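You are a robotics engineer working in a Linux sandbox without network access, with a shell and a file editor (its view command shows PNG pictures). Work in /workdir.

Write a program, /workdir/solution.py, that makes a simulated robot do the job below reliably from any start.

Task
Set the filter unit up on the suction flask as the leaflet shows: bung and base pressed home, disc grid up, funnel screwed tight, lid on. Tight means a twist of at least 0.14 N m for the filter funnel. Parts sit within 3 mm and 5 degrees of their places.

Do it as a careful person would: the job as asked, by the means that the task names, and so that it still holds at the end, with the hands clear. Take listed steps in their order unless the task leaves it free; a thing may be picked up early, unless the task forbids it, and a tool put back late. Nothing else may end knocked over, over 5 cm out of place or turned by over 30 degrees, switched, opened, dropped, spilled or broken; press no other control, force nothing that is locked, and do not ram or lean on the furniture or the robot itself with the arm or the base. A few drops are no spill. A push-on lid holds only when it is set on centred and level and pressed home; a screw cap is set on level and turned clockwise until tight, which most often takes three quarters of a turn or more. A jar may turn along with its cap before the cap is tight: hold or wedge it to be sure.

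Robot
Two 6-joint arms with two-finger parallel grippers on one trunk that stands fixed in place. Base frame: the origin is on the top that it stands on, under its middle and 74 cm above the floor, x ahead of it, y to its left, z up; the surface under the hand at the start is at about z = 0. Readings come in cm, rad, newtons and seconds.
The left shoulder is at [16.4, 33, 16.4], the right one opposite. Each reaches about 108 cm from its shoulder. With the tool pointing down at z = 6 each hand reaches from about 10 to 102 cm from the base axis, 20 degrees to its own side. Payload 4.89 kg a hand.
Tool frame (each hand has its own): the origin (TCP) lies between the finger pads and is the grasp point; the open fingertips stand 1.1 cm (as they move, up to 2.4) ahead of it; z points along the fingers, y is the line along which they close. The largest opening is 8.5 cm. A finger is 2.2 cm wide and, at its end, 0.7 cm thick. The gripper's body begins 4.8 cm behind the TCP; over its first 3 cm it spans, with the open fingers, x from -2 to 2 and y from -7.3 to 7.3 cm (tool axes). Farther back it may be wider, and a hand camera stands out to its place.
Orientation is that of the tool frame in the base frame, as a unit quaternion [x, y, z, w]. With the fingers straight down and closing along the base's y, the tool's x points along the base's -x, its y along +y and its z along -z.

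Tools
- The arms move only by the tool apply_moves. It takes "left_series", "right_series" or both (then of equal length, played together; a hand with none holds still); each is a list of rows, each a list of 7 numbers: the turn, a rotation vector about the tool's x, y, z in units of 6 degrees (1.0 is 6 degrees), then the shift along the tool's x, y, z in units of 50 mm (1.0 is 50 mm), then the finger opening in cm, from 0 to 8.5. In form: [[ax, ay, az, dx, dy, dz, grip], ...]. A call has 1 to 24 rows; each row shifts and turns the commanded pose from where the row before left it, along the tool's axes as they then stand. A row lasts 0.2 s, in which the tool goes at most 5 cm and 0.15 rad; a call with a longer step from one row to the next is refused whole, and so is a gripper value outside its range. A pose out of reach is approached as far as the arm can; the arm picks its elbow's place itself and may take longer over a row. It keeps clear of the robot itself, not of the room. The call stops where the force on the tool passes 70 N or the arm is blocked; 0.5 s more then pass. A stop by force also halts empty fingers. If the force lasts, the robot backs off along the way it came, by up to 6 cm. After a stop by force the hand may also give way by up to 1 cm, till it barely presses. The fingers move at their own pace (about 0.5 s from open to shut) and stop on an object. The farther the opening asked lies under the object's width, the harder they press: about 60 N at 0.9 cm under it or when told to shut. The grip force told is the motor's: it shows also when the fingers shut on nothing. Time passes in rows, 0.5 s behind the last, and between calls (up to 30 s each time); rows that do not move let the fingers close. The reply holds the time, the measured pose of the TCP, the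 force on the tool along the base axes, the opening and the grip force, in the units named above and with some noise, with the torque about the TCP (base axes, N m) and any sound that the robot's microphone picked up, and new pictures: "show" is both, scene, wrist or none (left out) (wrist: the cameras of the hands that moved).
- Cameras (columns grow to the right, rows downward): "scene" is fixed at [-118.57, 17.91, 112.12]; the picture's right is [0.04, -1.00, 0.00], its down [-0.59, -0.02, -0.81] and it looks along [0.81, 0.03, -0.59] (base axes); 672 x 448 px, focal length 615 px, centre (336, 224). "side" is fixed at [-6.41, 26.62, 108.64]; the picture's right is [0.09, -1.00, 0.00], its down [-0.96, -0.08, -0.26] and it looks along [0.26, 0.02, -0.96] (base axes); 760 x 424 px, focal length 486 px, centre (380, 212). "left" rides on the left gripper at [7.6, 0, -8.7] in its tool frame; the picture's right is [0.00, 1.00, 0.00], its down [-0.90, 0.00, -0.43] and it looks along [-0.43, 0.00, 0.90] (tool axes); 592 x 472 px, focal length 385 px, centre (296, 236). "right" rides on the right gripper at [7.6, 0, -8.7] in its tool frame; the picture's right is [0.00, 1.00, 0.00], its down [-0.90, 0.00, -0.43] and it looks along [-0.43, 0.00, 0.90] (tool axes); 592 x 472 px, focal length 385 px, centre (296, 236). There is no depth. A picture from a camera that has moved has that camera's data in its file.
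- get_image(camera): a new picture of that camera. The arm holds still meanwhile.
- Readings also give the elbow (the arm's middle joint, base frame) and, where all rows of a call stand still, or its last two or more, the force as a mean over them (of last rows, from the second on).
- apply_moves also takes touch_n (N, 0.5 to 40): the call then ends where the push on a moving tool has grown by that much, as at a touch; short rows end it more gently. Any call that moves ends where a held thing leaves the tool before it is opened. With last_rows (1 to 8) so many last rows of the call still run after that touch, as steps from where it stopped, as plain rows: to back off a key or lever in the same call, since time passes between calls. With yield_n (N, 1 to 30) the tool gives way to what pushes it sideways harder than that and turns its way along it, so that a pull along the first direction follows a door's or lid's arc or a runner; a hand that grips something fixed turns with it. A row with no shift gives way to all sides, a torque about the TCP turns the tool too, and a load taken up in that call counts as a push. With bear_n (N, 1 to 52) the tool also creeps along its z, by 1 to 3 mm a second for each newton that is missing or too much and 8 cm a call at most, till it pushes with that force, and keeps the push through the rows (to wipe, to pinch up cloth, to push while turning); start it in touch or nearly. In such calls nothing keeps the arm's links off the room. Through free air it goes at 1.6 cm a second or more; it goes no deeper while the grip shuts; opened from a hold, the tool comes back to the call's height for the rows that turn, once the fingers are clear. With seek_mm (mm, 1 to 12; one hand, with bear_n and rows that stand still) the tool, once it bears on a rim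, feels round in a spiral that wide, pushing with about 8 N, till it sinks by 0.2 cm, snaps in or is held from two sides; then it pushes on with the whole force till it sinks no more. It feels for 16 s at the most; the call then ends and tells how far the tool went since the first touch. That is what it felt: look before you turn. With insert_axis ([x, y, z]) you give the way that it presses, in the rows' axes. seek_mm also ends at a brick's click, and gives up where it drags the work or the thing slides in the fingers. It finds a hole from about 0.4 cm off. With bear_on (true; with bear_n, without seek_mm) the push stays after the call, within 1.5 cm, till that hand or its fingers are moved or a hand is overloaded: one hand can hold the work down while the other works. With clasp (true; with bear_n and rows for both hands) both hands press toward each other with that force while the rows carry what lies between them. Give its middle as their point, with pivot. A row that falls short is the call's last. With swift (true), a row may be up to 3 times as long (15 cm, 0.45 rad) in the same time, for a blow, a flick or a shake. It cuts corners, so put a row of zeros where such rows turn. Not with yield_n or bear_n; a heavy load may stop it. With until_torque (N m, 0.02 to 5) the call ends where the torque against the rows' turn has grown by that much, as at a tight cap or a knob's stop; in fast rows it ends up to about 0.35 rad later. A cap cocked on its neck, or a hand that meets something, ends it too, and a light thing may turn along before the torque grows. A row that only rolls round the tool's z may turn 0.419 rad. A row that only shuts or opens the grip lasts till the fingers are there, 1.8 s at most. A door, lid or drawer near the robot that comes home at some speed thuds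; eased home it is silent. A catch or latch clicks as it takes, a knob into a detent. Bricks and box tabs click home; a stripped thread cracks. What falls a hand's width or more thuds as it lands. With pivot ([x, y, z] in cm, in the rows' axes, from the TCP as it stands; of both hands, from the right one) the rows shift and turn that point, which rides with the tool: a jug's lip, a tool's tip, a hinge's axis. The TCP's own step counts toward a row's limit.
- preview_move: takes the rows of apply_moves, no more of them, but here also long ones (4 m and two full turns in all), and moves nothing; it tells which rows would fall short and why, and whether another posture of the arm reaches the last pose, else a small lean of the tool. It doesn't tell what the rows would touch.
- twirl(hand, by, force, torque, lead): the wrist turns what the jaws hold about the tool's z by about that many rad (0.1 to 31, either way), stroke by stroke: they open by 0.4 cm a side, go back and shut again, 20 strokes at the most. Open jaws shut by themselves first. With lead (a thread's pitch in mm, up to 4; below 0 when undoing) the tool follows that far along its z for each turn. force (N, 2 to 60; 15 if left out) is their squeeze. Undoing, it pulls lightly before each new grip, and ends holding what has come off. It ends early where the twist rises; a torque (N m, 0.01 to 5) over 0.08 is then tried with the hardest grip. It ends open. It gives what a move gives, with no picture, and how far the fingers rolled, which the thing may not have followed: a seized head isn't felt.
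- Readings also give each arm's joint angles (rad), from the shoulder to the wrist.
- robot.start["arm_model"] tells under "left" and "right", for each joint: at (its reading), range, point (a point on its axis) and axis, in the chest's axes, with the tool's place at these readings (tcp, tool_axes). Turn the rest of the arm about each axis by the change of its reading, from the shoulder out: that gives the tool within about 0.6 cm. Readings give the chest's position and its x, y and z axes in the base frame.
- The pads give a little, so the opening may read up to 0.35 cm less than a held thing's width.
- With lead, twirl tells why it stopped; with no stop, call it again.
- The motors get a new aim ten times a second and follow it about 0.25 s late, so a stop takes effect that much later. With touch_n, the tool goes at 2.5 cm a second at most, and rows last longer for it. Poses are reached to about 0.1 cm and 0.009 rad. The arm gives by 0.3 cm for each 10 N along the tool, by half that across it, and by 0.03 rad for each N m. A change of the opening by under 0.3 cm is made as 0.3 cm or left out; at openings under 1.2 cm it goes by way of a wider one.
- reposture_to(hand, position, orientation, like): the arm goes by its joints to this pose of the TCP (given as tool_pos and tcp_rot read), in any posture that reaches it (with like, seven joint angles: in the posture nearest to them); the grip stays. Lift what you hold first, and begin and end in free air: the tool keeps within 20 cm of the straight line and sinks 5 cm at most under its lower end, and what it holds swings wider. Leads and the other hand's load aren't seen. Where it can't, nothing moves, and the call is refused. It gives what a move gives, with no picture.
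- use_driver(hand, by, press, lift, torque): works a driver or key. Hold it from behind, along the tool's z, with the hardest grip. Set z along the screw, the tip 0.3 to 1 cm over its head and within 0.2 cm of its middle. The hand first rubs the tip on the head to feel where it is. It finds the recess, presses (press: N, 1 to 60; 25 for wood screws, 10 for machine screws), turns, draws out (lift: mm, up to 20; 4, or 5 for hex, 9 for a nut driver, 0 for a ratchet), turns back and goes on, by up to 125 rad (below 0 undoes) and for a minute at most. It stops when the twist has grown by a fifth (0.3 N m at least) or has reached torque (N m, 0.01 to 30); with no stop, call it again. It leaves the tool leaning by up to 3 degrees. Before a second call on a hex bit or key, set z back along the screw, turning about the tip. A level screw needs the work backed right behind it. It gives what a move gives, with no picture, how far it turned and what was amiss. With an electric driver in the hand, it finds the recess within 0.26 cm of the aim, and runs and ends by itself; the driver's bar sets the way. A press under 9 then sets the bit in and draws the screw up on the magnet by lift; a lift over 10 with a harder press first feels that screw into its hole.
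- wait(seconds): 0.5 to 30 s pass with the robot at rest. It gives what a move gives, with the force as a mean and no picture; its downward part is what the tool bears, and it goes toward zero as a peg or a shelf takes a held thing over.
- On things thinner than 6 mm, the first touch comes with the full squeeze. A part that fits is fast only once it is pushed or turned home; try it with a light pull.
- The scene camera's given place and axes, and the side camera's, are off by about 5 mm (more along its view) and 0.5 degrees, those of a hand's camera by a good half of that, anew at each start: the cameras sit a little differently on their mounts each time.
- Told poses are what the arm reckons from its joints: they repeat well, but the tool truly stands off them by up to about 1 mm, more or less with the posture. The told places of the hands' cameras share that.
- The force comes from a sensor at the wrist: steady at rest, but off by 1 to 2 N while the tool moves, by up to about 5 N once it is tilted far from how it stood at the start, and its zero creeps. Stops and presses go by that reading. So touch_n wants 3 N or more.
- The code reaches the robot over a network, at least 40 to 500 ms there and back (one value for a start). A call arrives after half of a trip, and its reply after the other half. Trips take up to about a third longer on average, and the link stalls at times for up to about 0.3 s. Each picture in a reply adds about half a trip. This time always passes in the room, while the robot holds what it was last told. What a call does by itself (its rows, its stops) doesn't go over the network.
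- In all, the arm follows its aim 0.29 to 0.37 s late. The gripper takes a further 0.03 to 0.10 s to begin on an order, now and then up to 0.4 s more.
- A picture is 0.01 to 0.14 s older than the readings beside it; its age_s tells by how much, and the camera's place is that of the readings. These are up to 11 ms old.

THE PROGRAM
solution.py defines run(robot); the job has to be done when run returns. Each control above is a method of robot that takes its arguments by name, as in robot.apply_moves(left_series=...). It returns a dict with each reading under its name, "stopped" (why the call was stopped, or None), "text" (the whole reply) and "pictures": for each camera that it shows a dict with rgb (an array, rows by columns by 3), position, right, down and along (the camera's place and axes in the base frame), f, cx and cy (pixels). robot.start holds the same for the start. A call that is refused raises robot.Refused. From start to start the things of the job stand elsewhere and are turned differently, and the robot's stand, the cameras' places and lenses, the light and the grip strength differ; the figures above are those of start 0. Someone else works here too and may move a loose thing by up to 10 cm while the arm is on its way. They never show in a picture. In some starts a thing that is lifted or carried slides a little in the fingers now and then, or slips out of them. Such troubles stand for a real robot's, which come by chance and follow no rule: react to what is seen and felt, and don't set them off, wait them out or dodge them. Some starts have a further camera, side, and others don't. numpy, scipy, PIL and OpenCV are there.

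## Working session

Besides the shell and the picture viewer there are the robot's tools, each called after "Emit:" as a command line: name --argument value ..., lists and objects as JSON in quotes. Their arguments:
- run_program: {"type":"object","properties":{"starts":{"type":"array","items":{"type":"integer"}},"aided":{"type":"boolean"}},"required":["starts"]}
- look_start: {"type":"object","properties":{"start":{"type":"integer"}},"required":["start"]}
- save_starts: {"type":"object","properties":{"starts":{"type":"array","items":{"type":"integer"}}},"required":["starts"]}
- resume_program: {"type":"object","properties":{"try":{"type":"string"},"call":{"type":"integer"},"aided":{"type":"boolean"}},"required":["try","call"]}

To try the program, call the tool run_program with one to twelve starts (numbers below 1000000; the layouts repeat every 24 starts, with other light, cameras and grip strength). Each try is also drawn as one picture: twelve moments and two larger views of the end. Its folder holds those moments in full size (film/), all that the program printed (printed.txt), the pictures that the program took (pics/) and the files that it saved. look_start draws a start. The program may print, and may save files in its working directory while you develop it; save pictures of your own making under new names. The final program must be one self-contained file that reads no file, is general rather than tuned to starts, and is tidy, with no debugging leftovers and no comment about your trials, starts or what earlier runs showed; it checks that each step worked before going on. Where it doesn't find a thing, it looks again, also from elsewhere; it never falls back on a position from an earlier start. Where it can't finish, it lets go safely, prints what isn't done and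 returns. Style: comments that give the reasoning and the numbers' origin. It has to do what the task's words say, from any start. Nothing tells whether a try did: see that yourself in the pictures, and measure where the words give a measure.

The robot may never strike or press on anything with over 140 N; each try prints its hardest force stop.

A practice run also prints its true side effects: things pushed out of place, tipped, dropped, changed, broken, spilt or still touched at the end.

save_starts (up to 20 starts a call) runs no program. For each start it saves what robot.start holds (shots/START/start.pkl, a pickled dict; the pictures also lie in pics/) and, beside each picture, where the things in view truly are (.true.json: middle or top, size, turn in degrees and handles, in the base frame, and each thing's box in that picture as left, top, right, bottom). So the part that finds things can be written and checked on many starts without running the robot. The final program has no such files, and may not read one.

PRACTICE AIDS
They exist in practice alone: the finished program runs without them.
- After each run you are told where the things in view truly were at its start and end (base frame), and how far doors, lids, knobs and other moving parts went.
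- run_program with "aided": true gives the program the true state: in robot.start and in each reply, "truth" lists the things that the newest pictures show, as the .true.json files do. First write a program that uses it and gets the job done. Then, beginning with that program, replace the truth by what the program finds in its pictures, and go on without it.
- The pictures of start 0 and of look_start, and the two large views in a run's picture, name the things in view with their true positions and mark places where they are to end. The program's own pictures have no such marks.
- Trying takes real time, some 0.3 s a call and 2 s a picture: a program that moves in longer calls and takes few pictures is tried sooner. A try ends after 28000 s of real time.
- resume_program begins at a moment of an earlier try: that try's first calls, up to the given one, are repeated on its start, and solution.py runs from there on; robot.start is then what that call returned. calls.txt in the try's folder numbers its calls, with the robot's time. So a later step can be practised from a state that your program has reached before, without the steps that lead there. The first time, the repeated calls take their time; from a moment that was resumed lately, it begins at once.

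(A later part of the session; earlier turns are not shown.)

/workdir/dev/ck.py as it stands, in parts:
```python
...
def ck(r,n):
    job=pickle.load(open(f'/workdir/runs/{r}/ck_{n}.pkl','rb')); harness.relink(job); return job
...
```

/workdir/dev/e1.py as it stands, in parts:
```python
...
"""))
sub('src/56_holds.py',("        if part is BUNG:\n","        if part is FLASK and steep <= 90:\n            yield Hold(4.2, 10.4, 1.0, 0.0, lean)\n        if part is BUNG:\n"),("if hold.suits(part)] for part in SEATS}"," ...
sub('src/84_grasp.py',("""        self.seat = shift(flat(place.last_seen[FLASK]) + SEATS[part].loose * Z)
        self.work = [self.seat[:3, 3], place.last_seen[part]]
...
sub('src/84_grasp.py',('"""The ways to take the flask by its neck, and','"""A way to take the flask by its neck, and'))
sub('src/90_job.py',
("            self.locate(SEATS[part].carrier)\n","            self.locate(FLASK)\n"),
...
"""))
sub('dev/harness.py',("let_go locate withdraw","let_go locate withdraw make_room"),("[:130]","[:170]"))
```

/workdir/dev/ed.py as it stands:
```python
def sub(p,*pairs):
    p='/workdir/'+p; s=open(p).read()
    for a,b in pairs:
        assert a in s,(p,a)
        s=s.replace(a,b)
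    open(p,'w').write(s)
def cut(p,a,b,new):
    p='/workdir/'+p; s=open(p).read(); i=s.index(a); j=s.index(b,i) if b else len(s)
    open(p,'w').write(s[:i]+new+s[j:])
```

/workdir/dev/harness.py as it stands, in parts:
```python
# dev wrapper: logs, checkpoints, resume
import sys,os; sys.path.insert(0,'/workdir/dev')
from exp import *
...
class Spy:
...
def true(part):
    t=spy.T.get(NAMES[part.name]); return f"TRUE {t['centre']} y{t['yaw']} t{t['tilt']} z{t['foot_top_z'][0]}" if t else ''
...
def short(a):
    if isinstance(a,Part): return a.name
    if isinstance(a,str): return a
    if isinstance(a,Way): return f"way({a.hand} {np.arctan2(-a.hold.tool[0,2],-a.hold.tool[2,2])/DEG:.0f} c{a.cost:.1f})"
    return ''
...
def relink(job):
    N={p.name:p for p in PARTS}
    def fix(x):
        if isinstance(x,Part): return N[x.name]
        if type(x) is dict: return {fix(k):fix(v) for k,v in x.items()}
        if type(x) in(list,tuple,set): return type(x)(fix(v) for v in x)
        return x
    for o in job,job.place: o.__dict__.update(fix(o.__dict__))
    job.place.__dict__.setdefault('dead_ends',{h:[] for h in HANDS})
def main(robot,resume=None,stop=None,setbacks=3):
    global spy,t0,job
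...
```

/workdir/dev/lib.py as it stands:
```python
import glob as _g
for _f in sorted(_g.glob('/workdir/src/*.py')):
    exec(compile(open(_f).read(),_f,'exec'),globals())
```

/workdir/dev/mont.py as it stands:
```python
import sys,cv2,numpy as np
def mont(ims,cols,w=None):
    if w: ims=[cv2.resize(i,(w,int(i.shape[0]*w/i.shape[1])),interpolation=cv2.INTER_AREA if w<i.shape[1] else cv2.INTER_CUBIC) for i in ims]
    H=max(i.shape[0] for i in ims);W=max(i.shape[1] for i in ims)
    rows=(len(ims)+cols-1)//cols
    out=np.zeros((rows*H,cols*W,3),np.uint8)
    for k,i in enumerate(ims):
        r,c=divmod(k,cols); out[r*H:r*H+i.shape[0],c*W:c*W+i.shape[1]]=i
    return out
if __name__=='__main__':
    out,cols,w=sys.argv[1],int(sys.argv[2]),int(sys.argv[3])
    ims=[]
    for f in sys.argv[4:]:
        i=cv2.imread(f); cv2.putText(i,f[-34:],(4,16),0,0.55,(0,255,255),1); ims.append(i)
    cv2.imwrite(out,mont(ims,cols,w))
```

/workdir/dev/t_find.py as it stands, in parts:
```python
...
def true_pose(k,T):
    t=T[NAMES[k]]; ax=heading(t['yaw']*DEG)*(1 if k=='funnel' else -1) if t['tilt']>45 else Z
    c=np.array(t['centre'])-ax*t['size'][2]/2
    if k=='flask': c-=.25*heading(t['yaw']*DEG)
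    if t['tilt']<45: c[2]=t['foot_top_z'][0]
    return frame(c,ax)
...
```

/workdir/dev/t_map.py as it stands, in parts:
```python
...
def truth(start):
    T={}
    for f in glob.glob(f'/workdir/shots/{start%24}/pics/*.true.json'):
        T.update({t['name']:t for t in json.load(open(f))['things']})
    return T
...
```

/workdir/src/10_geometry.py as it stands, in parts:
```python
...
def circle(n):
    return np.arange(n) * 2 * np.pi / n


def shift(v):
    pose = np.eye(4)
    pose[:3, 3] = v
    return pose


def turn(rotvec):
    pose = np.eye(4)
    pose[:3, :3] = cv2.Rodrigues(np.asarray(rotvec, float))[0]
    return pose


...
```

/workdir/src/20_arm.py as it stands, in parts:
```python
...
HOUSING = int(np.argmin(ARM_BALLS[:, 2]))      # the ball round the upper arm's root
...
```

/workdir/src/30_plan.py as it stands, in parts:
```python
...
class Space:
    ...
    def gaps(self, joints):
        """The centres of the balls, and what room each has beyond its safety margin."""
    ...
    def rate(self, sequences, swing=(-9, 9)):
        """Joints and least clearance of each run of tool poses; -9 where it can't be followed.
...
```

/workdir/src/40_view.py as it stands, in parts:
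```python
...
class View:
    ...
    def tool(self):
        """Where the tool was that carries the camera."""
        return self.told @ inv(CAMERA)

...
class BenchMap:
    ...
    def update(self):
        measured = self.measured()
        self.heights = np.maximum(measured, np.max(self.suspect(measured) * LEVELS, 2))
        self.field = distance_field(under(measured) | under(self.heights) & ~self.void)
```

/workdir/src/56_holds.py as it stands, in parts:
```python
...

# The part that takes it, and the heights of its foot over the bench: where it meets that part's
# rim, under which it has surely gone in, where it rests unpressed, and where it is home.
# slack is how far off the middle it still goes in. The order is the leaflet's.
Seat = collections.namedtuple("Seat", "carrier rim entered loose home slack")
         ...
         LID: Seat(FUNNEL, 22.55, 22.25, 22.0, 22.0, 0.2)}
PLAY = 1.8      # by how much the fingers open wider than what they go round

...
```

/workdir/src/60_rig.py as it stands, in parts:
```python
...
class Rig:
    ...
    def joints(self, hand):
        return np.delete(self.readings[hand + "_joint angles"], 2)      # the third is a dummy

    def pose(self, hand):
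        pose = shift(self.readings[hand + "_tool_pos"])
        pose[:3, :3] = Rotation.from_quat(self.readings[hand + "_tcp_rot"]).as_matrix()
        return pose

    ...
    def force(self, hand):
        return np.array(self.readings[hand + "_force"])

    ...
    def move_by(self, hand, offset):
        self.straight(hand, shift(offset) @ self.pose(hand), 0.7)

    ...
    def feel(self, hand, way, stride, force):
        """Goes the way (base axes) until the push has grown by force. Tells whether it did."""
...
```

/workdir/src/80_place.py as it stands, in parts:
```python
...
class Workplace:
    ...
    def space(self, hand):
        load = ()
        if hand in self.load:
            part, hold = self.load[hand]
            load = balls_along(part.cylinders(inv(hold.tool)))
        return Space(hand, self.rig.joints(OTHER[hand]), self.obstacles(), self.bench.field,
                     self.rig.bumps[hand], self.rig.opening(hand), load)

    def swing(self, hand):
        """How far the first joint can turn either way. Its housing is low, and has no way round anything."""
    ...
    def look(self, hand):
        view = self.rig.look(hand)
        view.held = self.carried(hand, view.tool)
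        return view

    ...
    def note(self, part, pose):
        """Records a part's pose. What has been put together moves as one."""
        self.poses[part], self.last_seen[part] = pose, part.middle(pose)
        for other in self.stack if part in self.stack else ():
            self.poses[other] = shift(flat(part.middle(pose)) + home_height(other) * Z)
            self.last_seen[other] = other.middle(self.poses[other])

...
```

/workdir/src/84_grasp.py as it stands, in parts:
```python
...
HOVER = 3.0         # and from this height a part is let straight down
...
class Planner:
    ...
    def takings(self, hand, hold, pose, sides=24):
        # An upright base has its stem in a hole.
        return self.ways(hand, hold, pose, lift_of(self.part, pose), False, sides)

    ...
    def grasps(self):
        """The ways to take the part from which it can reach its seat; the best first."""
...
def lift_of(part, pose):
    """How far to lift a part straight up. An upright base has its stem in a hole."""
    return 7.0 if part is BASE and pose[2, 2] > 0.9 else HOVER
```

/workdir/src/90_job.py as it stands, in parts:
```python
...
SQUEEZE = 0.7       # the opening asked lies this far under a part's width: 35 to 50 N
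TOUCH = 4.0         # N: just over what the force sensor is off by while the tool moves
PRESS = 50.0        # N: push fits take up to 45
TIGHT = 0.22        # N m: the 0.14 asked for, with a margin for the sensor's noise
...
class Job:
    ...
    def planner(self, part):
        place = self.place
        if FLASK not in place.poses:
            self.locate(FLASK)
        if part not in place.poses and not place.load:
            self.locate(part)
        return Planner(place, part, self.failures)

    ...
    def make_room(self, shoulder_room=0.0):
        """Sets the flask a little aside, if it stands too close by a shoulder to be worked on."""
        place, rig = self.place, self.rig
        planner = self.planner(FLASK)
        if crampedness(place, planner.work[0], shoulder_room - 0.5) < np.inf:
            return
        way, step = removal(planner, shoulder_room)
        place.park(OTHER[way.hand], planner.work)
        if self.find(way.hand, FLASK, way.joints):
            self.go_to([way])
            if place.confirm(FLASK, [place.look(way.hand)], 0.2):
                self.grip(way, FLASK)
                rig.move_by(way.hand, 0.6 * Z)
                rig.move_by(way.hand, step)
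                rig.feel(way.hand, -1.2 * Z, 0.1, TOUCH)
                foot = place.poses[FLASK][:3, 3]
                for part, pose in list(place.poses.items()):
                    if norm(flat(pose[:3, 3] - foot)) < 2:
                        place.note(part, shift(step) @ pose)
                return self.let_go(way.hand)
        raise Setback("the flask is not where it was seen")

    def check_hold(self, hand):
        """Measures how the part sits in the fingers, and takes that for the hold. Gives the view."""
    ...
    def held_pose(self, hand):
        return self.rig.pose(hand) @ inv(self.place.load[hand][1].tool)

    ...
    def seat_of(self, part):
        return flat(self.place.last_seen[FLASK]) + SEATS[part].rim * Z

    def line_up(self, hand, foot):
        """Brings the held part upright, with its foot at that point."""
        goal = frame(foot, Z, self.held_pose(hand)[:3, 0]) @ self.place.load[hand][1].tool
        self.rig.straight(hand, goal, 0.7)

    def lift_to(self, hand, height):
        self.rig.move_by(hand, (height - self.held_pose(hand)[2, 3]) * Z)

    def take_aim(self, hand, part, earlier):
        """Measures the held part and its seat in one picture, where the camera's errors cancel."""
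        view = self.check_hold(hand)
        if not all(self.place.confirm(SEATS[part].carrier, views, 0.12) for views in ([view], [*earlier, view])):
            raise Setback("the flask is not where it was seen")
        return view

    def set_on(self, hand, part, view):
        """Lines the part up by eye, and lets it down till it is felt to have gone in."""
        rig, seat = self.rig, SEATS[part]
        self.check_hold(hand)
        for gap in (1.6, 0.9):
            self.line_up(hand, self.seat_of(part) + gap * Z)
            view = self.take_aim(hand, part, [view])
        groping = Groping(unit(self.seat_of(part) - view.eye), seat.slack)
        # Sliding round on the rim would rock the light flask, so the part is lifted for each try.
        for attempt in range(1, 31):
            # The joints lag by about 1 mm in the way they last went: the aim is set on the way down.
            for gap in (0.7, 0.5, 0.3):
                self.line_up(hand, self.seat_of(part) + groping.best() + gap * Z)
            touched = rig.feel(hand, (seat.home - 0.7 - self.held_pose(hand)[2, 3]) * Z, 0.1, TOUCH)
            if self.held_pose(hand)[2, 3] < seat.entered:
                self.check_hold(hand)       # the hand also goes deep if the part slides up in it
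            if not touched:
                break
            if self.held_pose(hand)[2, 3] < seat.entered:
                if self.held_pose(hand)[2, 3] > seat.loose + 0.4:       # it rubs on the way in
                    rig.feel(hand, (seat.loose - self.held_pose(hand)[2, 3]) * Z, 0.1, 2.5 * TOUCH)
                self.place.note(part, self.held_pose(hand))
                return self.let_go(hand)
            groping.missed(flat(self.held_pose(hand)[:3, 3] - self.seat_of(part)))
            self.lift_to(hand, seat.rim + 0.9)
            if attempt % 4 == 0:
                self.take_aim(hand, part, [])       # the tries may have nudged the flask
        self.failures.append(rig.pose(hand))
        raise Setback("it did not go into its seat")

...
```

```bash
cd /workdir; sed -i 's/HOUSING = int(np.argmax(ARM_BALLS\[:, 1\]))/HOUSING = int(np.argmin(ARM_BALLS[:, 2]))/' src/20_arm.py; python3 - <<'E'
import sys; sys.path.insert(0,'/workdir/dev')
from ed import *
sub('dev/harness.py',("    for o in job,job.place: o.__dict__.update(fix(o.__dict__))\n","    for o in job,job.place: o.__dict__.update(fix(o.__dict__))\n    job.place.__dict__.setdefault('dead_ends',{h:[] for h in HANDS})\n"))
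E
cat >> dev/ck.py <<'E'
def lean(hold): return round(np.arctan2(-hold.tool[0,2],-hold.tool[2,2])/DEG)
def why(P,pose,holds,hands=HANDS):
  for h in hands:
    for hold in holds:
        tools=pose@np.array([turn(s*Z) for s in circle(24)])@hold.tool
        tools=tools[(tools[:,2,2]<.05)&(abs(tools[:,2,1])<.6)]
        if not len(tools): continue
        runs=np.stack([tools@shift(-6*Z),tools@shift(-3*Z),tools,shift(1.5*Z)@tools,shift(3*Z)@tools],1)
        sp=P.space(h,hold.width,pose); J,l=sp.rate(runs,P.swing[h]); k=np.argmax(l)
        if l[k]>-9:
            c,g=sp.gaps(J[k]); i,b=np.unravel_index(np.argmin(g),g.shape); print(h,hold.width,lean(hold),l[k].round(2),'step',i,'ball',b,c[i,b],J[k,2])
E
cat > /tmp/a.py <<'E'
import sys; sys.path.insert(0,'/workdir/dev')
from ck import *
print(HOUSING)
job=ck('037_start8',323); pl=job.place; rig=job.rig
P=job.planner(FLASK); here=P.work[0]; t=time.time()
why(P,shift(here),HOLDS[FLASK])
job=ck('037_start8',307); pl=job.place; rig=job.rig
P=job.planner(FUNNEL); W=P.grasps(); print([(harness.short(w),w.joints.round(2)) for w in W[:3]],time.time()-t)
job=ck('037_start13',139); pl=job.place; rig=job.rig; pl.note(BASE,true_pose('base',truth(13)))
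for p in BASE,FUNNEL:
    P=job.planner(p); W=P.grasps(); print([(harness.short(w),w.hold.width) for w in W[:5]],time.time()-t)
E
python3 /tmp/a.py
```

```text
3
right 4.2 -90 -0.69 step 4 ball 81 [ 25.05 -29.43  14.25] [-0.4   0.46  2.16  1.05  1.45  0.  ]
right 4.2 -75 -0.63 step 4 ball 79 [ 22.95 -34.    14.04] [-0.23  0.3   2.15  1.15  1.54  0.01]
right 4.2 -60 -0.58 step 4 ball 79 [ 22.82 -33.96  13.79] [-0.23  0.1   2.23  1.28  1.54  0.02]
right 4.2 -45 -0.54 step 4 ball 79 [ 21.95 -32.83  13.51] [-0.53 -0.27  2.44  1.4   1.39  0.19]
right 4.2 -30 -0.56 step 4 ball 79 [ 22.29 -33.44  13.22] [-0.34 -0.41  2.46  1.53  1.48  0.16]
right 4.2 -15 -0.73 step 2 ball 43 [ 25.56 -33.82  18.75] [-0.45 -0.79  2.6   1.59  1.42  0.58]
right 4.2 0 -0.44 step 2 ball 43 [ 24.45 -31.88  19.05] [-0.19 -0.85  2.64  1.79  1.57  2.95]
right 4.2 15 -0.73 step 2 ball 43 [ 25.56 -33.82  18.75] [-0.45 -0.79  2.6   1.59  1.42 -2.56]
right 4.2 30 -0.56 step 4 ball 80 [ 24.03 -34.51  13.22] [ 0.   -0.28  2.38  1.6   1.7   2.91]
right 4.2 45 -0.54 step 4 ball 78 [ 22.76 -29.82  13.51] [ 0.04 -0.05  2.26  1.44  1.73  2.98]
right 4.2 60 -0.58 step 4 ball 80 [ 26.53 -33.51  13.79] [0.57 0.08 2.28 1.45 2.19 2.71]
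right 4.2 75 -0.63 step 4 ball 78 [ 22.02 -32.78  14.04] [0.73 0.23 2.27 1.31 2.37 2.86]
[('way(right -120 c14.7)', array([-0.38, -0.11,  2.4 ,  1.92,  2.  , -0.31])), ('way(right 120 c15.2)', array([-0.38, -0.11,  2.4 ,  1.92,  2.  ,  2.83])), ('way(right -135 c15.4)', array([-0.34,  0.14,  2.22,  1.68,  2.04, -0.14]))] 6.330012321472168
[('way(right -105 c2.5)', 1.0), ('way(right -105 c2.7)', 1.0), ('way(right 105 c3.0)', 5.5), ('way(right 95 c3.1)', 1.0), ('way(right -95 c3.4)', 1.0)] 7.146239995956421
[('way(right -125 c3.1)', 5.76), ('way(right 105 c3.4)', 5.45), ('way(right 95 c3.4)', 5.45), ('way(right -115 c3.4)', 5.76), ('way(right 85 c3.5)', 5.45)] 8.003458261489868
```

```bash
cd /workdir; python3 - <<'E'
import sys; sys.path.insert(0,'/workdir/dev')
from ed import *
sub('src/84_grasp.py',("    return 7.0 if part is BASE and pose[2, 2] > 0.9 else HOVER","    return 0.6 if part is FLASK else 7.0 if part is BASE and pose[2, 2] > 0.9 else HOVER"),("        # An upright base has its stem in a hole.\n",""))
sub('src/90_job.py',("rig.move_by(way.hand, 0.6 * Z)","rig.move_by(way.hand, lift_of(FLASK, place.poses[FLASK]) * Z)"))
E
awk -F'[][ ]' '$2>=150 && $2<=350' runs/037_start0/log.txt | cut -c1-210 | sed 's/{.touch_n.: 4.0}//; s/op 5.*\[/[/' | head -120
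```

```text
[150 315s] hold base ['0.72', '0.72'] 259 [-0.02  0.   -0.09  0.15 -0.4  -0.27] [11.04 25.02  5.75] tilt 89.6 z 5.73 TRUE [11.1, 25.1, 5.8] y68.0 t90 z3.0
[153 321s] confirm bung True 1 m0.89 s0.89 n86 [23.7  10.28 11.04] tilt 0.0 z 9.69 TRUE [23.8, 10.4, 11.1] y-40.0 t0 z9.7
[154 323s] set_on left base
[155 324s] hold base ['0.65', '0.65'] 261 [-0.    0.01 -0.   -0.02 -0.01  0.04] [23.69 10.18 19.52] tilt 0.5 z 15.42 TRUE [23.8, 10.3, 19.5] y59.0 t0 z15.4
[157 327s] hold base ['0.67', '0.67'] 260 [-0.    0.    0.    0.02  0.02 -0.03] [23.63 10.18 18.08] tilt 0.1 z 13.98 TRUE [23.7, 10.3, 18.1] y59.0 t0 z14.0
[157 327s] confirm bung True 1 m0.85 s0.85 n85 [23.71 10.24 11.03] tilt 0.0 z 9.68 TRUE [23.8, 10.4, 11.1] y-40.0 t0 z9.7
[157 328s] confirm bung True 2 m0.86 s0.86 n171 [23.71 10.25 11.03] tilt 0.0 z 9.68 TRUE [23.8, 10.4, 11.1] y-40.0 t0 z9.7
[159 331s] hold base ['0.65', '0.65'] 260 [-0.    0.    0.    0.01 -0.   -0.02] [23.64 10.19 17.34] tilt 0.1 z 13.24 TRUE [23.7, 10.3, 17.4] y59.0 t0 z13.2
[159 331s] confirm bung True 1 m0.82 s0.82 n95 [23.72 10.25 11.05] tilt 0.0 z 9.70 TRUE [23.8, 10.4, 11.1] y-40.0 t0 z9.7
[159 331s] confirm bung True 2 m0.83 s0.83 n181 [23.71 10.25 11.04] tilt 0.0 z 9.69 TRUE [23.8, 10.4, 11.1] y-40.0 t0 z9.7
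[163 336s]   l  n24 g4.8 [23.99, 10.77, 18.92] F [0.7, 0.8, 0.6] M [0.04, -0.01, -0.06] ['st 10: TOUCH']
[163 336s]     MISS [-0.02  0.04 -0.  ] z 12.07 next [ 0.   -0.08  0.  ]
[168 342s]   l  n24 g4.8 [24.0, 10.69, 19.0] F [1.2, 1.3, 1.1] M [0.12, -0.03, -0.1] ['st 8: TOUCH']
[168 342s]     MISS [ 0.01 -0.05 -0.  ] z 12.15 next [0.07 0.07 0.  ]
[173 349s]   l  n24 g4.8 [24.06, 10.81, 18.95] F [0.2, 0.4, 1.2] M [0.04, -0.04, -0.03] ['st 9: TOUCH']
[173 349s]     MISS [ 0.05  0.09 -0.  ] z 12.10 next [-0.1  -0.08  0.  ]
[178 355s]   l  n24 g4.8 [23.97, 10.68, 18.99] F [1.2, 1.5, 1.4] M [0.12, -0.07, -0.06] ['st 7: TOUCH']
[178 355s]     MISS [-0.03 -0.03 -0.  ] z 12.14 next [-0.1  -0.12  0.  ]
[180 357s] hold base ['0.66', '0.67'] 260 [ 0.   -0.   -0.   -0.01  0.    0.02] [23.62 10.12 17.43] tilt 0.1 z 13.33 TRUE [23.7, 10.2, 17.4] y59.0 t0 z13.3
[180 357s] confirm bung True 1 m0.79 s0.79 n95 [23.72 10.25 11.05] tilt 0.0 z 9.70 TRUE [23.8, 10.4, 11.1] y-40.0 t0 z9.7
[180 357s] confirm bung True 1 m0.79 s0.79 n95 [23.72 10.25 11.05] tilt 0.0 z 9.70 TRUE [23.8, 10.4, 11.1] y-40.0 t0 z9.7
[184 362s]   l  n24 g4.8 [23.87, 10.68, 19.07] F [1.2, 1.1, 0.9] M [0.09, -0.05, -0.07] ['st 7: TOUCH']
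[184 362s]     MISS [-0.09 -0.07 -0.  ] z 12.22 next [ 0.12 -0.03  0.  ]
[189 368s]   l  n24 g4.8 [24.09, 10.69, 19.07] F [0.7, 1.4, 1.3] M [0.11, 0.0, -0.08] ['st 7: TOUCH']
[189 368s]     MISS [ 0.12 -0.05 -0.  ] z 12.22 next [ 0.   -0.17  0.  ]
[194 373s]   l  n24 g4.8 [24.0, 10.59, 19.05] F [1.0, 1.1, 1.1] M [0.11, -0.02, -0.08] ['st 7: TOUCH']
[194 373s]     MISS [ 0.05 -0.08 -0.  ] z 12.19 next [-0.08  0.12  0.  ]
[199 379s]   l  n24 g4.8 [23.92, 10.81, 18.91] F [1.3, 1.0, 0.8] M [0.05, 0.01, -0.11] ['st 9: TOUCH']
[199 379s]     MISS [-0.04  0.06 -0.  ] z 12.06 next [-0.05 -0.17  0.  ]
[201 382s] hold base ['0.68', '0.68'] 260 [ 0.  0. -0. -0. -0.  0.] [23.64 10.26 17.36] tilt 0.4 z 13.26 TRUE [23.7, 10.4, 17.4] y59.0 t0 z13.2
[201 382s] confirm bung True 1 m0.83 s0.83 n95 [23.7  10.25 11.05] tilt 0.0 z 9.70 TRUE [23.7, 10.4, 11.1] y-40.0 t0 z9.7
[201 382s] confirm bung True 1 m0.83 s0.83 n95 [23.7  10.24 11.05] tilt 0.0 z 9.70 TRUE [23.7, 10.4, 11.1] y-40.0 t0 z9.7
[205 387s]   l  n24 g4.8 [23.97, 10.61, 19.09] F [0.9, 1.6, 1.2] M [0.14, -0.03, -0.08] ['st 7: TOUCH']
[205 387s]     MISS [-0.01 -0.08 -0.  ] z 12.24 next [0.15 0.1  0.  ]
[210 393s]   l  n24 g4.8 [24.15, 10.87, 19.02] F [0.4, 0.9, 0.7] M [0.03, 0.04, -0.06] ['st 7: TOUCH']
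[210 393s]     MISS [ 0.15  0.1  -0.  ] z 12.17 next [0.  0.2 0. ]
[215 399s]   l  n24 g4.8 [23.98, 10.91, 18.94] F [1.2, 0.8, 1.1] M [0.02, -0.01, -0.07] ['st 9: TOUCH']
[215 399s]     MISS [ 0.    0.13 -0.  ] z 12.09 next [-0.08 -0.2   0.  ]
[220 404s]   l  n24 g4.8 [23.92, 10.58, 19.11] F [1.1, 1.3, 1.2] M [0.13, -0.03, -0.06] ['st 7: TOUCH']
[220 404s]     MISS [-0.03 -0.11 -0.  ] z 12.26 next [-0.17  0.03  0.  ]
[222 406s] hold base ['0.65', '0.65'] 261 [-0.01  0.    0.01 -0.01 -0.02  0.01] [23.61 10.01 17.36] tilt 0.3 z 13.26 TRUE [23.7, 10.1, 17.4] y59.0 t1 z13.2
[222 406s] confirm bung True 1 m0.78 s0.78 n94 [23.7  10.26 11.04] tilt 0.0 z 9.69 TRUE [23.7, 10.4, 11.1] y-40.0 t0 z9.7
[222 407s] confirm bung True 1 m0.78 s0.78 n94 [23.7  10.26 11.04] tilt 0.0 z 9.69 TRUE [23.7, 10.4, 11.1] y-40.0 t0 z9.7
[226 411s]   l  n24 g4.8 [23.77, 10.76, 19.14] F [2.0, 1.0, 1.3] M [0.1, -0.05, -0.11] ['st 7: TOUCH']
[226 411s]     MISS [-0.24  0.04 -0.  ] z 12.29 next [-0.1 -0.2  0. ]
[231 416s]   l  n24 g4.8 [23.87, 10.61, 19.15] F [1.3, 1.5, 0.9] M [0.09, -0.02, -0.08] ['st 6: TOUCH']
[231 416s]     MISS [-0.09 -0.17 -0.  ] z 12.30 next [-0.12  0.12  0.  ]
[236 422s]   l  n24 g4.8 [23.93, 10.85, 18.96] F [1.8, 0.4, 1.1] M [0.09, -0.06, -0.09] ['st 9: TOUCH']
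[236 422s]     MISS [-0.08  0.07 -0.  ] z 12.12 next [0.07 0.22 0.  ]
[241 428s]   l  n24 g4.8 [24.09, 10.89, 19.04] F [0.6, 0.8, 1.1] M [0.05, 0.01, -0.06] ['st 8: TOUCH']
[241 428s]     MISS [ 0.13  0.11 -0.  ] z 12.19 next [ 0.05 -0.2   0.  ]
[243 430s] hold base ['0.65', '0.65'] 260 [ 0.    0.   -0.    0.   -0.   -0.01] [23.76 10.4  17.39] tilt 0.3 z 13.29 TRUE [23.8, 10.5, 17.4] y59.0 t0 z13.3
[243 430s] confirm bung True 1 m0.79 s0.79 n97 [23.67 10.26 11.05] tilt 0.0 z 9.70 TRUE [23.7, 10.4, 11.1] y-40.0 t0 z9.7
[243 430s] confirm bung True 1 m0.78 s0.78 n97 [23.67 10.26 11.05] tilt 0.0 z 9.70 TRUE [23.7, 10.4, 11.1] y-40.0 t0 z9.7
[247 435s]   l  n24 g4.8 [23.95, 10.58, 19.09] F [1.0, 1.7, 1.3] M [0.16, -0.04, -0.07] ['st 7: TOUCH']
[247 435s]     MISS [ 0.04 -0.13 -0.  ] z 12.24 next [0.05 0.25 0.  ]
[252 440s]   l  n24 g4.8 [24.01, 10.93, 18.98] F [1.7, 0.4, 1.2] M [0.02, 0.01, -0.12] ['st 8: TOUCH']
[252 440s]     MISS [ 0.05  0.15 -0.  ] z 12.14 next [-0.2 -0.1  0. ]
[257 446s]   l  n24 g4.8 [23.77, 10.68, 19.11] F [1.5, 1.0, 1.6] M [0.11, -0.03, -0.1] ['st 7: TOUCH']
[257 446s]     MISS [-0.19 -0.03 -0.  ] z 12.26 next [-0.1  0.2  0. ]
[262 452s]   l  n24 g4.8 [23.92, 10.96, 19.03] F [1.9, 0.3, 1.4] M [0.07, -0.02, -0.13] ['st 7: TOUCH']
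[262 452s]     MISS [-0.04  0.18 -0.  ] z 12.19 next [ 0.   -0.25  0.  ]
[264 454s] hold base ['0.68', '0.67'] 261 [ 0.   -0.   -0.   -0.02  0.06  0.03] [23.5  10.39 17.36] tilt 0.3 z 13.26 TRUE [23.6, 10.5, 17.4] y59.0 t0 z13.3
[264 454s] confirm bung True 1 m0.79 s0.79 n94 [23.69 10.25 11.04] tilt 0.0 z 9.69 TRUE [23.7, 10.4, 11.1] y-40.0 t0 z9.7
[264 454s] confirm bung True 1 m0.80 s0.80 n94 [23.69 10.25 11.04] tilt 0.0 z 9.69 TRUE [23.7, 10.4, 11.1] y-40.0 t0 z9.7
[268 459s]   l  n24 g4.8 [23.98, 10.52, 19.21] F [1.0, 1.1, 1.2] M [0.13, -0.03, -0.09] ['st 5: TOUCH']
[268 459s]     MISS [ 0.01 -0.25 -0.  ] z 12.36 next [0.12 0.25 0.  ]
[273 465s]   l  n24 g4.8 [24.05, 10.97, 19.03] F [0.9, 0.4, 0.8] M [-0.01, 0.0, -0.07] ['st 8: TOUCH']
[273 465s]     MISS [ 0.07  0.2  -0.  ] z 12.18 next [-0.2  -0.17  0.  ]
[278 469s]   l  n24 g4.8 [23.75, 10.5, 19.28] F [1.1, 1.2, 1.7] M [0.03, 0.01, -0.06] ['st 5: TOUCH']
[278 469s]     MISS [-0.16 -0.25  0.  ] z 12.43 next [0.22 0.   0.  ]
[283 475s]   l  n24 g4.8 [24.18, 10.77, 19.09] F [0.7, 1.0, 1.8] M [0.1, 0.01, -0.09] ['st 7: TOUCH']
[283 475s]     MISS [ 0.2   0.01 -0.  ] z 12.24 next [-0.23 -0.15  0.  ]
[285 477s] hold base ['0.67', '0.66'] 261 [-0.   -0.    0.   -0.01 -0.05  0.01] [23.84 10.19 17.4 ] tilt 0.3 z 13.30 TRUE [23.9, 10.3, 17.4] y59.0 t0 z13.3
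[285 477s] confirm bung True 1 m0.79 s0.79 n95 [23.68 10.26 11.03] tilt 0.0 z 9.68 TRUE [23.7, 10.4, 11.1] y-40.0 t0 z9.7
[285 477s] confirm bung True 1 m0.79 s0.79 n95 [23.68 10.26 11.03] tilt 0.0 z 9.68 TRUE [23.7, 10.4, 11.1] y-40.0 t0 z9.7
[289 482s]   l  n24 g4.8 [23.78, 10.69, 19.13] F [1.6, 1.2, 1.2] M [0.11, -0.05, -0.07] ['st 6: TOUCH']
[289 482s]     MISS [-0.18 -0.02 -0.  ] z 12.28 next [ 0.15 -0.17  0.  ]
[294 487s]   l  n24 g4.8 [24.07, 10.57, 19.16] F [1.1, 1.3, 1.2] M [0.11, -0.03, -0.1] ['st 6: TOUCH']
[294 487s]     MISS [ 0.11 -0.19 -0.  ] z 12.31 next [-0.15  0.17  0.  ]
[299 493s]   l  n24 g4.8 [23.91, 10.88, 18.97] F [1.6, 0.6, 0.7] M [0.0, -0.03, -0.08] ['st 9: TOUCH']
[299 493s]     MISS [-0.05  0.1  -0.  ] z 12.13 next [-0.23 -0.15  0.  ]
[304 499s]   l  n24 g4.8 [23.65, 10.56, 19.28] F [0.9, 1.0, 1.8] M [0.08, -0.01, -0.08] ['st 5: TOUCH']
[304 499s]     MISS [-0.32 -0.15  0.  ] z 12.43 next [0.2  0.22 0.  ]
[306 501s] hold base ['0.64', '0.64'] 260 [ 0.    0.   -0.    0.   -0.02 -0.01] [23.32 10.   17.34] tilt 0.2 z 13.24 TRUE [23.4, 10.1, 17.3] y59.0 t1 z13.2
[306 501s] confirm bung True 1 m0.79 s0.79 n93 [23.68 10.26 11.05] tilt 0.0 z 9.70 TRUE [23.7, 10.4, 11.1] y-40.0 t0 z9.7
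[306 501s] confirm bung True 1 m0.79 s0.79 n93 [23.68 10.26 11.05] tilt 0.0 z 9.70 TRUE [23.7, 10.4, 11.1] y-40.0 t0 z9.7
[310 506s]   l  n24 g4.8 [24.13, 10.94, 19.14] F [0.6, 0.7, 1.7] M [0.05, -0.01, -0.07] ['st 7: TOUCH']
[310 506s]     MISS [ 0.2   0.19 -0.  ] z 12.29 next [-0.17  0.17  0.  ]
[315 512s]   l  n24 g4.8 [23.89, 10.89, 19.02] F [1.4, 0.2, 1.6] M [0.06, -0.07, -0.04] ['st 8: TOUCH']
[315 512s]     MISS [-0.1   0.14 -0.  ] z 12.17 next [-0.2  -0.15  0.  ]
[316 513s] SETBACK Setback('it did not go into its seat')
[317 514s]   l {} n3 g4.8 [23.8, 10.95, 20.19] F [1.0, 1.0, 0.3] M [-0.01, 0.03, -0.08] op 5.54 36.0 
[318 516s] CHECKPOINT
[318 516s] deliver left base
[319 517s] hold base ['0.64', '0.65'] 260 [ 0.    0.   -0.   -0.    0.05  0.01] [23.48 10.43 19.45] tilt 0.2 z 15.35 TRUE [23.5, 10.5, 19.4] y59.0 t0 z15.3
[321 521s] confirm bung True 1 m0.87 s0.87 n86 [23.63 10.32 11.04] tilt 0.0 z 9.69 TRUE [23.7, 10.4, 11.1] y-40.0 t0 z9.7
[322 523s] set_on left base
[323 524s] hold base ['0.66', '0.66'] 260 [-0.    0.    0.    0.01  0.02 -0.01] [23.65 10.21 19.43] tilt 0.1 z 15.33 TRUE [23.7, 10.3, 19.4] y60.0 t0 z15.3
[325 527s] hold base ['0.66', '0.66'] 260 [ 0.    0.    0.    0.01  0.02 -0.02] [23.57 10.32 18.05] tilt 0.1 z 13.95 TRUE [23.7, 10.4, 18.1] y60.0 t0 z14.0
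[325 527s] confirm bung True 1 m0.83 s0.83 n90 [23.65 10.28 11.04] tilt 0.0 z 9.69 TRUE [23.7, 10.4, 11.1] y-40.0 t0 z9.7
[325 527s] confirm bung True 2 m0.85 s0.85 n176 [23.65 10.29 11.04] tilt 0.0 z 9.69 TRUE [23.7, 10.4, 11.1] y-40.0 t0 z9.7
[327 530s] hold base ['0.66', '0.65'] 261 [-0.  0.  0.  0.  0. -0.] [23.59 10.18 17.33] tilt 0.4 z 13.23 TRUE [23.7, 10.3, 17.3] y60.0 t0 z13.2
[327 530s] confirm bung True 1 m0.80 s0.80 n94 [23.67 10.29 11.04] tilt 0.0 z 9.69 TRUE [23.7, 10.4, 11.1] y-40.0 t0 z9.7
[327 530s] confirm bung True 2 m0.81 s0.81 n184 [23.66 10.29 11.04] tilt 0.0 z 9.69 TRUE [23.7, 10.4, 11.1] y-40.0 t0 z9.7
[331 536s]   l  n24 g4.8 [23.91, 10.76, 19.0] F [0.9, 1.3, 1.1] M [0.11, -0.08, -0.04] ['st 8: TOUCH']
[331 536s]     MISS [-0.03 -0.04 -0.  ] z 12.15 next [0.03 0.07 0.  ]
[336 542s]   l  n24 g4.8 [23.99, 10.84, 18.91] F [0.2, 0.9, 2.0] M [0.1, -0.03, -0.05] ['st 9: TOUCH']
[336 542s]     MISS [ 0.08  0.05 -0.  ] z 12.06 next [-0.05  0.07  0.  ]
[341 551s]   l  n24 g4.8 [23.99, 10.86, 17.09] F [0.1, 0.8, 1.5] M [0.11, 0.0, -0.06] op 5.54 36.1 
[342 557s]   l  n24 g4.8 [23.99, 10.89, 14.64] F [0.9, 0.9, 1.1] M [0.07, -0.01, -0.06] op 5.54 35.8 
[343 558s]   l  n10 g4.8 [24.0, 10.89, 14.63] F [0.9, 0.6, 2.3] M [0.09, 0.01, -0.07] ['st 3: TOUCH']
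[344 559s] hold base ['0.55', '0.56'] 227 [-0.   -0.   -0.   -0.   -0.19 -0.  ] [23.7  10.3  11.84] tilt 0.6 z 7.74 TRUE [23.8, 10.4, 11.9] y60.0 t0 z7.7
[344 559s]     PUT base [0.1  0.06 7.79]
[344 559s] let_go left
[346 562s] press_home base
```

```bash
cd /workdir; cat > solution.py <<'E'
import sys; sys.path.insert(0,'/workdir/dev')
import harness
from harness import *
def set_on(self,hand,part,view):
    rig,seat=self.rig,SEATS[part]
    self.check_hold(hand)
    for off in [(0,-.1),(.12,0),(-.12,0),(0,.2),(0,-.2),(-.2,-.1),(.25,.1)]:
        for gap in (0.9,):
            self.line_up(hand,self.seat_of(part)+gap*Z); view=self.take_aim(hand,part,[])
        for gap in (.7,.5,.3): self.line_up(hand,self.seat_of(part)+np.r_[off,gap])
        rig.feel(hand,-2*Z,.1,4); o=f'{off} {self.held_pose(hand)[:3,3]-self.seat_of(part)}'
        for f in (8,12,20):
            if self.held_pose(hand)[2,3]<11.6: break
            t=rig.feel(hand,-1*Z,.1,f); o+=f' | {f}N {t} {self.held_pose(hand)[:3,3]-self.seat_of(part)} F{rig.force(hand)}'
        rig.look(hand); print(o,true(BUNG))
        self.lift_to(hand,seat.rim+.9)
    raise SystemExit
Job.set_on=set_on
def run(robot): harness.main(robot,resume=('037_start0',318))
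E
```

```text
(no output)
```

Emit:
resume_program --try "037_start0" --call 318 --aided true

```text
start 0: the program ran to its end; ended at 622 s after 79 calls; force stops 0; side effects: wj filter base is still touched; picture: runs/038_start0/film.png
truly, at the start (base frame, cm): suction flask middle [23.6, 10.6, 5.5], turned 142.0 degrees; filter disc middle [3.7, -13.1, 0.5], turned 114.0 degrees; funnel lid middle [6.6, 10.3, 1.3], turned -42.0 degrees; silicone bung middle [-7.3, 11.2, 1.4], turned -85.0 degrees; filter base middle [11.2, 25.2, 2.8], turned 159.0 degrees; filter funnel middle [16.0, 1.0, 2.8], turned -71.0 degrees; filter leaflet middle [36.9, -7.1, 13.3], turned -145.0 degrees; scrap tray middle [55.9, 61.5, 1.4], turned -135.0 degrees; new plate middle [53.7, 79.2, 0.5], turned -135.0 degrees; stem holder middle [25.8, 25.8, 1.8], turned -135.0 degrees
truly, at the end (base frame, cm): suction flask middle [23.3, 9.8, 5.5], turned 142.0 degrees; filter disc middle [3.7, -13.1, 0.5], turned 114.0 degrees; funnel lid middle [6.6, 10.3, 1.3], turned -42.0 degrees; silicone bung middle [23.4, 9.7, 11.1], turned -40.0 degrees; filter base middle [23.4, 9.6, 17.3], turned 59.0 degrees; filter funnel middle [16.0, 1.0, 2.8], turned -71.0 degrees; filter leaflet middle [36.9, -7.1, 13.3], turned -145.0 degrees; stem holder middle [25.8, 25.8, 1.8], turned -135.0 degrees
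(0, -0.1) [ 0.02 -0.16 -0.12] | 8N True [ 0.02 -0.09 -0.22] F[1.  1.3 1.1] | 12N False [ 0.05 -0.14 -1.18] F[0.5 1.2 1.2] TRUE [23.7, 10.2, 11.1] y-40.0 t0 z9.7
(0.12, 0) [ 0.07 -0.01 -0.3 ] | 8N False [ 0.05 -0.06 -1.28] F[0.5 1.7 1.7] TRUE [23.8, 10.1, 11.1] y-39.0 t0 z9.7
(-0.12, 0) [-0.04  0.01 -0.29] | 8N True [-0.14  0.   -0.37] F[0.9 0.7 0.9] | 12N False [-0.16 -0.07 -1.34] F[0.9 1.1 0.9] TRUE [23.6, 10.0, 11.1] y-39.0 t0 z9.7
(0, 0.2) [ 0.12  0.14 -0.21] | 8N True [ 0.05  0.09 -0.31] F[0.5 0.1 1.1] | 12N True [ 0.05  0.09 -0.34] F[ 0.3 -0.1  2. ] | 20N False [ 0.05  0.12 -1.4 ] F[0.8 0.6 1.2] TRUE [23.6, 10.0, 11.1] y-39.0 t0 z9.7
(0, -0.2) [-0.01 -0.17 -0.11] | 8N True [ 0.01 -0.19 -0.12] F[0.3 1.7 1.6] | 12N True [ 0.03 -0.14 -0.16] F[0.5 1.4 1. ] | 20N False [-0.07 -0.22 -1.19] F[0.8 0.8 1. ] TRUE [23.5, 9.8, 11.1] y-40.0 t0 z9.7
(-0.2, -0.1) [-0.18 -0.   -0.14] | 8N True [-0.19  0.   -0.17] F[1.7 0.9 1.1] | 12N False [-0.25 -0.11 -1.13] F[1.1 0.5 0.9] TRUE [23.3, 9.6, 11.1] y-40.0 t0 z9.7
(0.25, 0.1) [ 0.19  0.09 -0.14] | 8N True [ 0.14  0.09 -0.23] F[0.  0.3 1.1] | 12N True [ 0.16  0.09 -0.24] F[0.1 0.5 1.6] | 20N False [ 0.17  0.09 -1.21] F[0.9 0.8 1. ] TRUE [23.4, 9.7, 11.1] y-40.0 t0 z9.7
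stack 2 calls 397 real 131 cpu 9
```

```bash
cd /workdir; cat > solution.py <<'E'
import sys; sys.path.insert(0,'/workdir/dev')
import harness
def run(robot): harness.main(robot,setbacks=4)
E
cp solution.py dev/stub.py
python3 - <<'E'
import sys; sys.path.insert(0,'/workdir/dev')
from ed import *
cut('src/56_holds.py','# slack is how far off','PLAY = 1.8','''# slack is how far off the middle it still goes in, under a push of so many N: a taper guides bung and
# stem if they are pushed firmly, the others would only tilt. The order is the leaflet's.
Seat = collections.namedtuple("Seat", "carrier rim entered loose home slack push")
SEATS = {BUNG: Seat(FLASK, 11.0, 10.3, 9.8, 9.7, 0.22, 10.0),
         BASE: Seat(BUNG, 12.4, 9.0, 7.7, 7.6, 0.2, 20.0),
         DISC: Seat(BASE, 15.8, 15.6, 15.4, 15.4, 0.09, TOUCH),
         FUNNEL: Seat(BASE, 15.8, 15.5, 15.2, 14.75, 0.11, TOUCH),
         LID: Seat(FUNNEL, 22.55, 22.25, 22.0, 22.0, 0.2, TOUCH)}
''')
sub('src/56_holds.py',('# The part that takes it, and','TOUCH = 4.0     # N: just over what the force sensor is off by while the tool moves\n# The part that takes it, and'))
sub('src/90_job.py',('TOUCH = 4.0         # N: just over what the force sensor is off by while the tool moves\n',''),
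("self.held_pose(hand)[2, 3]) * Z, 0.1, TOUCH)","self.held_pose(hand)[2, 3]) * Z, 0.1, seat.push)"),
('''                if self.held_pose(hand)[2, 3] > seat.loose + 0.4:       # it rubs on the way in
                    rig.feel(hand, (seat.loose - self.held_pose(hand)[2, 3]) * Z, 0.1, 2.5 * TOUCH)
''',''))
E
sed -n 1,22p src/56_holds.py; cd dev; time python3 t_find.py "range(24)"
```

```text
# ---------------------------------------------------------------------------
# Where each part goes, and the ways to hold it.
# ---------------------------------------------------------------------------

TOUCH = 4.0     # N: just over what the force sensor is off by while the tool moves
# The part that takes it, and the heights of its foot over the bench: where it meets that part's
# rim, under which it has surely gone in, where it rests unpressed, and where it is home.
# slack is how far off the middle it still goes in, under a push of so many N: a taper guides bung and
# stem if they are pushed firmly, the others would only tilt. The order is the leaflet's.
Seat = collections.namedtuple("Seat", "carrier rim entered loose home slack push")
SEATS = {BUNG: Seat(FLASK, 11.0, 10.3, 9.8, 9.7, 0.22, 10.0),
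         BASE: Seat(BUNG, 12.4, 9.0, 7.7, 7.6, 0.2, 20.0),
         DISC: Seat(BASE, 15.8, 15.6, 15.4, 15.4, 0.09, TOUCH),
         FUNNEL: Seat(BASE, 15.8, 15.5, 15.2, 14.75, 0.11, TOUCH),
         LID: Seat(FUNNEL, 22.55, 22.25, 22.0, 22.0, 0.2, TOUCH)}
PLAY = 1.8      # by how much the fingers open wider than what they go round


class Hold:
    """A way to hold a part, the same from every side of its axis.

    The pads meet it at height, where it has that width, depth behind their
 0 |fl 0.30 0.2   0 (0.11) |bu 0.66 0.1   0 (0.03) |ba 0.76 0.4   1 (0.32) |di 0.94 0.3   0 (0.49) |fu 0.43 0.3   2 (0.21) |li 0.77 0.4   0 (0.40) 44s
 1 |fl 0.43 0.1   0 (0.09) |bu 0.76 0.1   0 (0.03) |ba 0.61 0.2   2 (0.37) |di 0.87 0.1   0 (0.50) |fu 0.47 0.1   0 (0.15) |li 0.91 0.2   0 (0.48) 32s
 2 |fl 0.29 0.2   0 (0.17) |bu 0.83 0.2   0 (0.08) |ba 0.51 0.3   1 (0.34) |di 0.69 0.1   0 (0.44) |fu 0.48 0.2   1 (0.09) |li 0.73 0.1   0 (0.38) 30s
 3 |fl 0.48 0.2   0 (0.14) |bu 0.88 0.2   0 (0.07) |ba 0.66 0.2   2 (0.34) |di 0.83 0.2   0 (0.46) |fu 0.52 0.2   2 (0.22) |li 0.70 0.2   0 (0.37) 38s
 4 |fl 0.59 0.2   0 (0.16) |bu 0.95 0.3   0 (0.20) |ba 0.69 0.2   1 (0.28) |di 0.83 0.2   0 (0.49) |fu 0.54 0.2   0 (0.25) |li 0.83 0.3   0 (0.46) 33s
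 5 |fl 0.49 0.2   0 (0.13) |bu 0.68 0.4   0 (0.05) |ba 0.69 0.2   1 (0.35) |di 0.79 0.4   0 (0.59) |fu 0.45 0.2   2 (0.27) |li 0.65 0.2   0 (0.32) 34s
 6 |fl 0.51 0.2   0 (0.12) |bu 0.82 0.3   0 (0.08) |ba 0.62 0.4   2 (0.30) |di 0.86 0.4   0 (0.42) |fu 0.42 0.2   0 (0.18) |li 0.76 0.3   0 (0.34) 34s
 7 |fl 0.52 0.3   0 (0.10) |bu 0.89 0.2   0 (0.19) |ba 0.60 0.3   1 (0.33) |di 0.91 0.3   0 (0.67) |fu 0.46 0.2   1 (0.23) |li 0.83 0.1   0 (0.36) 37s
 8 |fl 0.51 0.2   0 (0.26) |bu 0.85 0.3   0 (0.17) |ba 0.70 0.2   1 (0.35) |di 0.91 0.4   0 (0.63) |fu 0.45 0.1   2 (0.16) |li 0.67 0.2   0 (0.40) 40s
 9 |fl 0.38 0.1   0 (0.08) |bu 0.85 0.2   0        |ba 0.53 0.2   1 (0.32) |di 0.82 0.1   0 (0.54) |fu 0.41 0.2   1 (0.21) |li 0.93 0.2   0 (0.55) 32s
11 |fl 0.63 0.1   0 (0.11) |bu 0.91 0.1   0 (0.12) |ba 0.72 0.1   0 (0.26) |di 0.95 0.1   0 (0.50) |fu 0.49 0.1   1 (0.40) |li 0.84 0.1   0 (0.42) 46s
12 |fl 0.38 0.1   0 (0.10) |bu 0.77 0.1   0 (0.02) |ba 0.59 0.2   1 (0.22) |di 0.90 0.1   0 (0.51) |fu 0.36 0.2   1 (0.15) |li 0.82 0.1   0 (0.32) 43s
14 |fl 0.23 0.2   0 (0.15) |bu 0.62 0.2   0 (0.03) |ba 0.61 0.2   2 (0.32) |di 0.80 0.1   0 (0.47) |fu 0.45 0.1   2 (0.19) |li 0.75 0.3   0 (0.33) 49s
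15 |fl 0.56 0.1   0 (0.12) |bu 0.79 0.1   0 (0.14) |ba 0.62 0.1   3 (0.37) |di 0.85 0.1   0 (0.52) |fu 0.51 0.2   1 (0.14) |li 0.84 0.2   0 (0.33) 57s
16 |fl 0.51 0.1   0 (0.06) |bu 0.95 0.1   0        |ba 0.70 0.2   1 (0.40) |di 0.94 0.1   0 (0.65) |fu 0.63 0.2   2 (0.23) |li 0.82 0.1   0 (0.55) 44s
17 |fl 0.53 0.2   0 (0.20) |bu 0.93 0.2   0 (0.11) |ba 0.64 0.1   1 (0.36) |di 0.91 0.1   0 (0.53) |fu 0.54 0.2   1 (0.18) |li 0.86 0.1   0 (0.62) 42s
18 |fl 0.67 0.1   0 (0.12) |bu 0.93 0.0   0 (0.13) |ba 0.60 0.1   1 (0.36) |di 0.83 0.1   0 (0.44) |fu 0.44 0.2   1 (0.15) |li 0.57 0.1   0 (0.43) 40s
19 |fl 0.52 0.1   0 (0.17) |bu 0.84 0.3   0 (0.20) |ba 0.52 0.3   2 (0.27) |di 0.81 0.4   0 (0.53) |fu 0.38 0.1   1 (0.18) |li 0.83 0.3   0 (0.34) 44s
20 |fl 0.53 0.1   0 (0.17) |bu 0.96 0.1   0 (0.29) |ba 0.74 0.1   1 (0.37) |di 0.94 0.1   0 (0.59) |fu 0.52 0.1   2 (0.24) |li 0.86 0.1   0 (0.64) 46s
21 |fl 0.48 0.4   0 (0.25) |bu 0.89 0.2   0 (0.05) |ba 0.49 0.3   3 (0.29) |di 0.94 0.3   0 (0.39) |fu 0.37 0.4   0 (0.16) |li 0.74 0.4   0 (0.38) 37s
22 |fl 0.44 0.0   0 (0.09) |bu 0.82 0.1   0        |ba 0.61 0.1   2 (0.32) |di 0.87 0.1   0 (0.42) |fu 0.47 0.1   1 (0.16) |li 0.81 0.2   0 (0.53) 29s
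real	7m7.907s
user	13m38.628s
sys	0m3.138s
```

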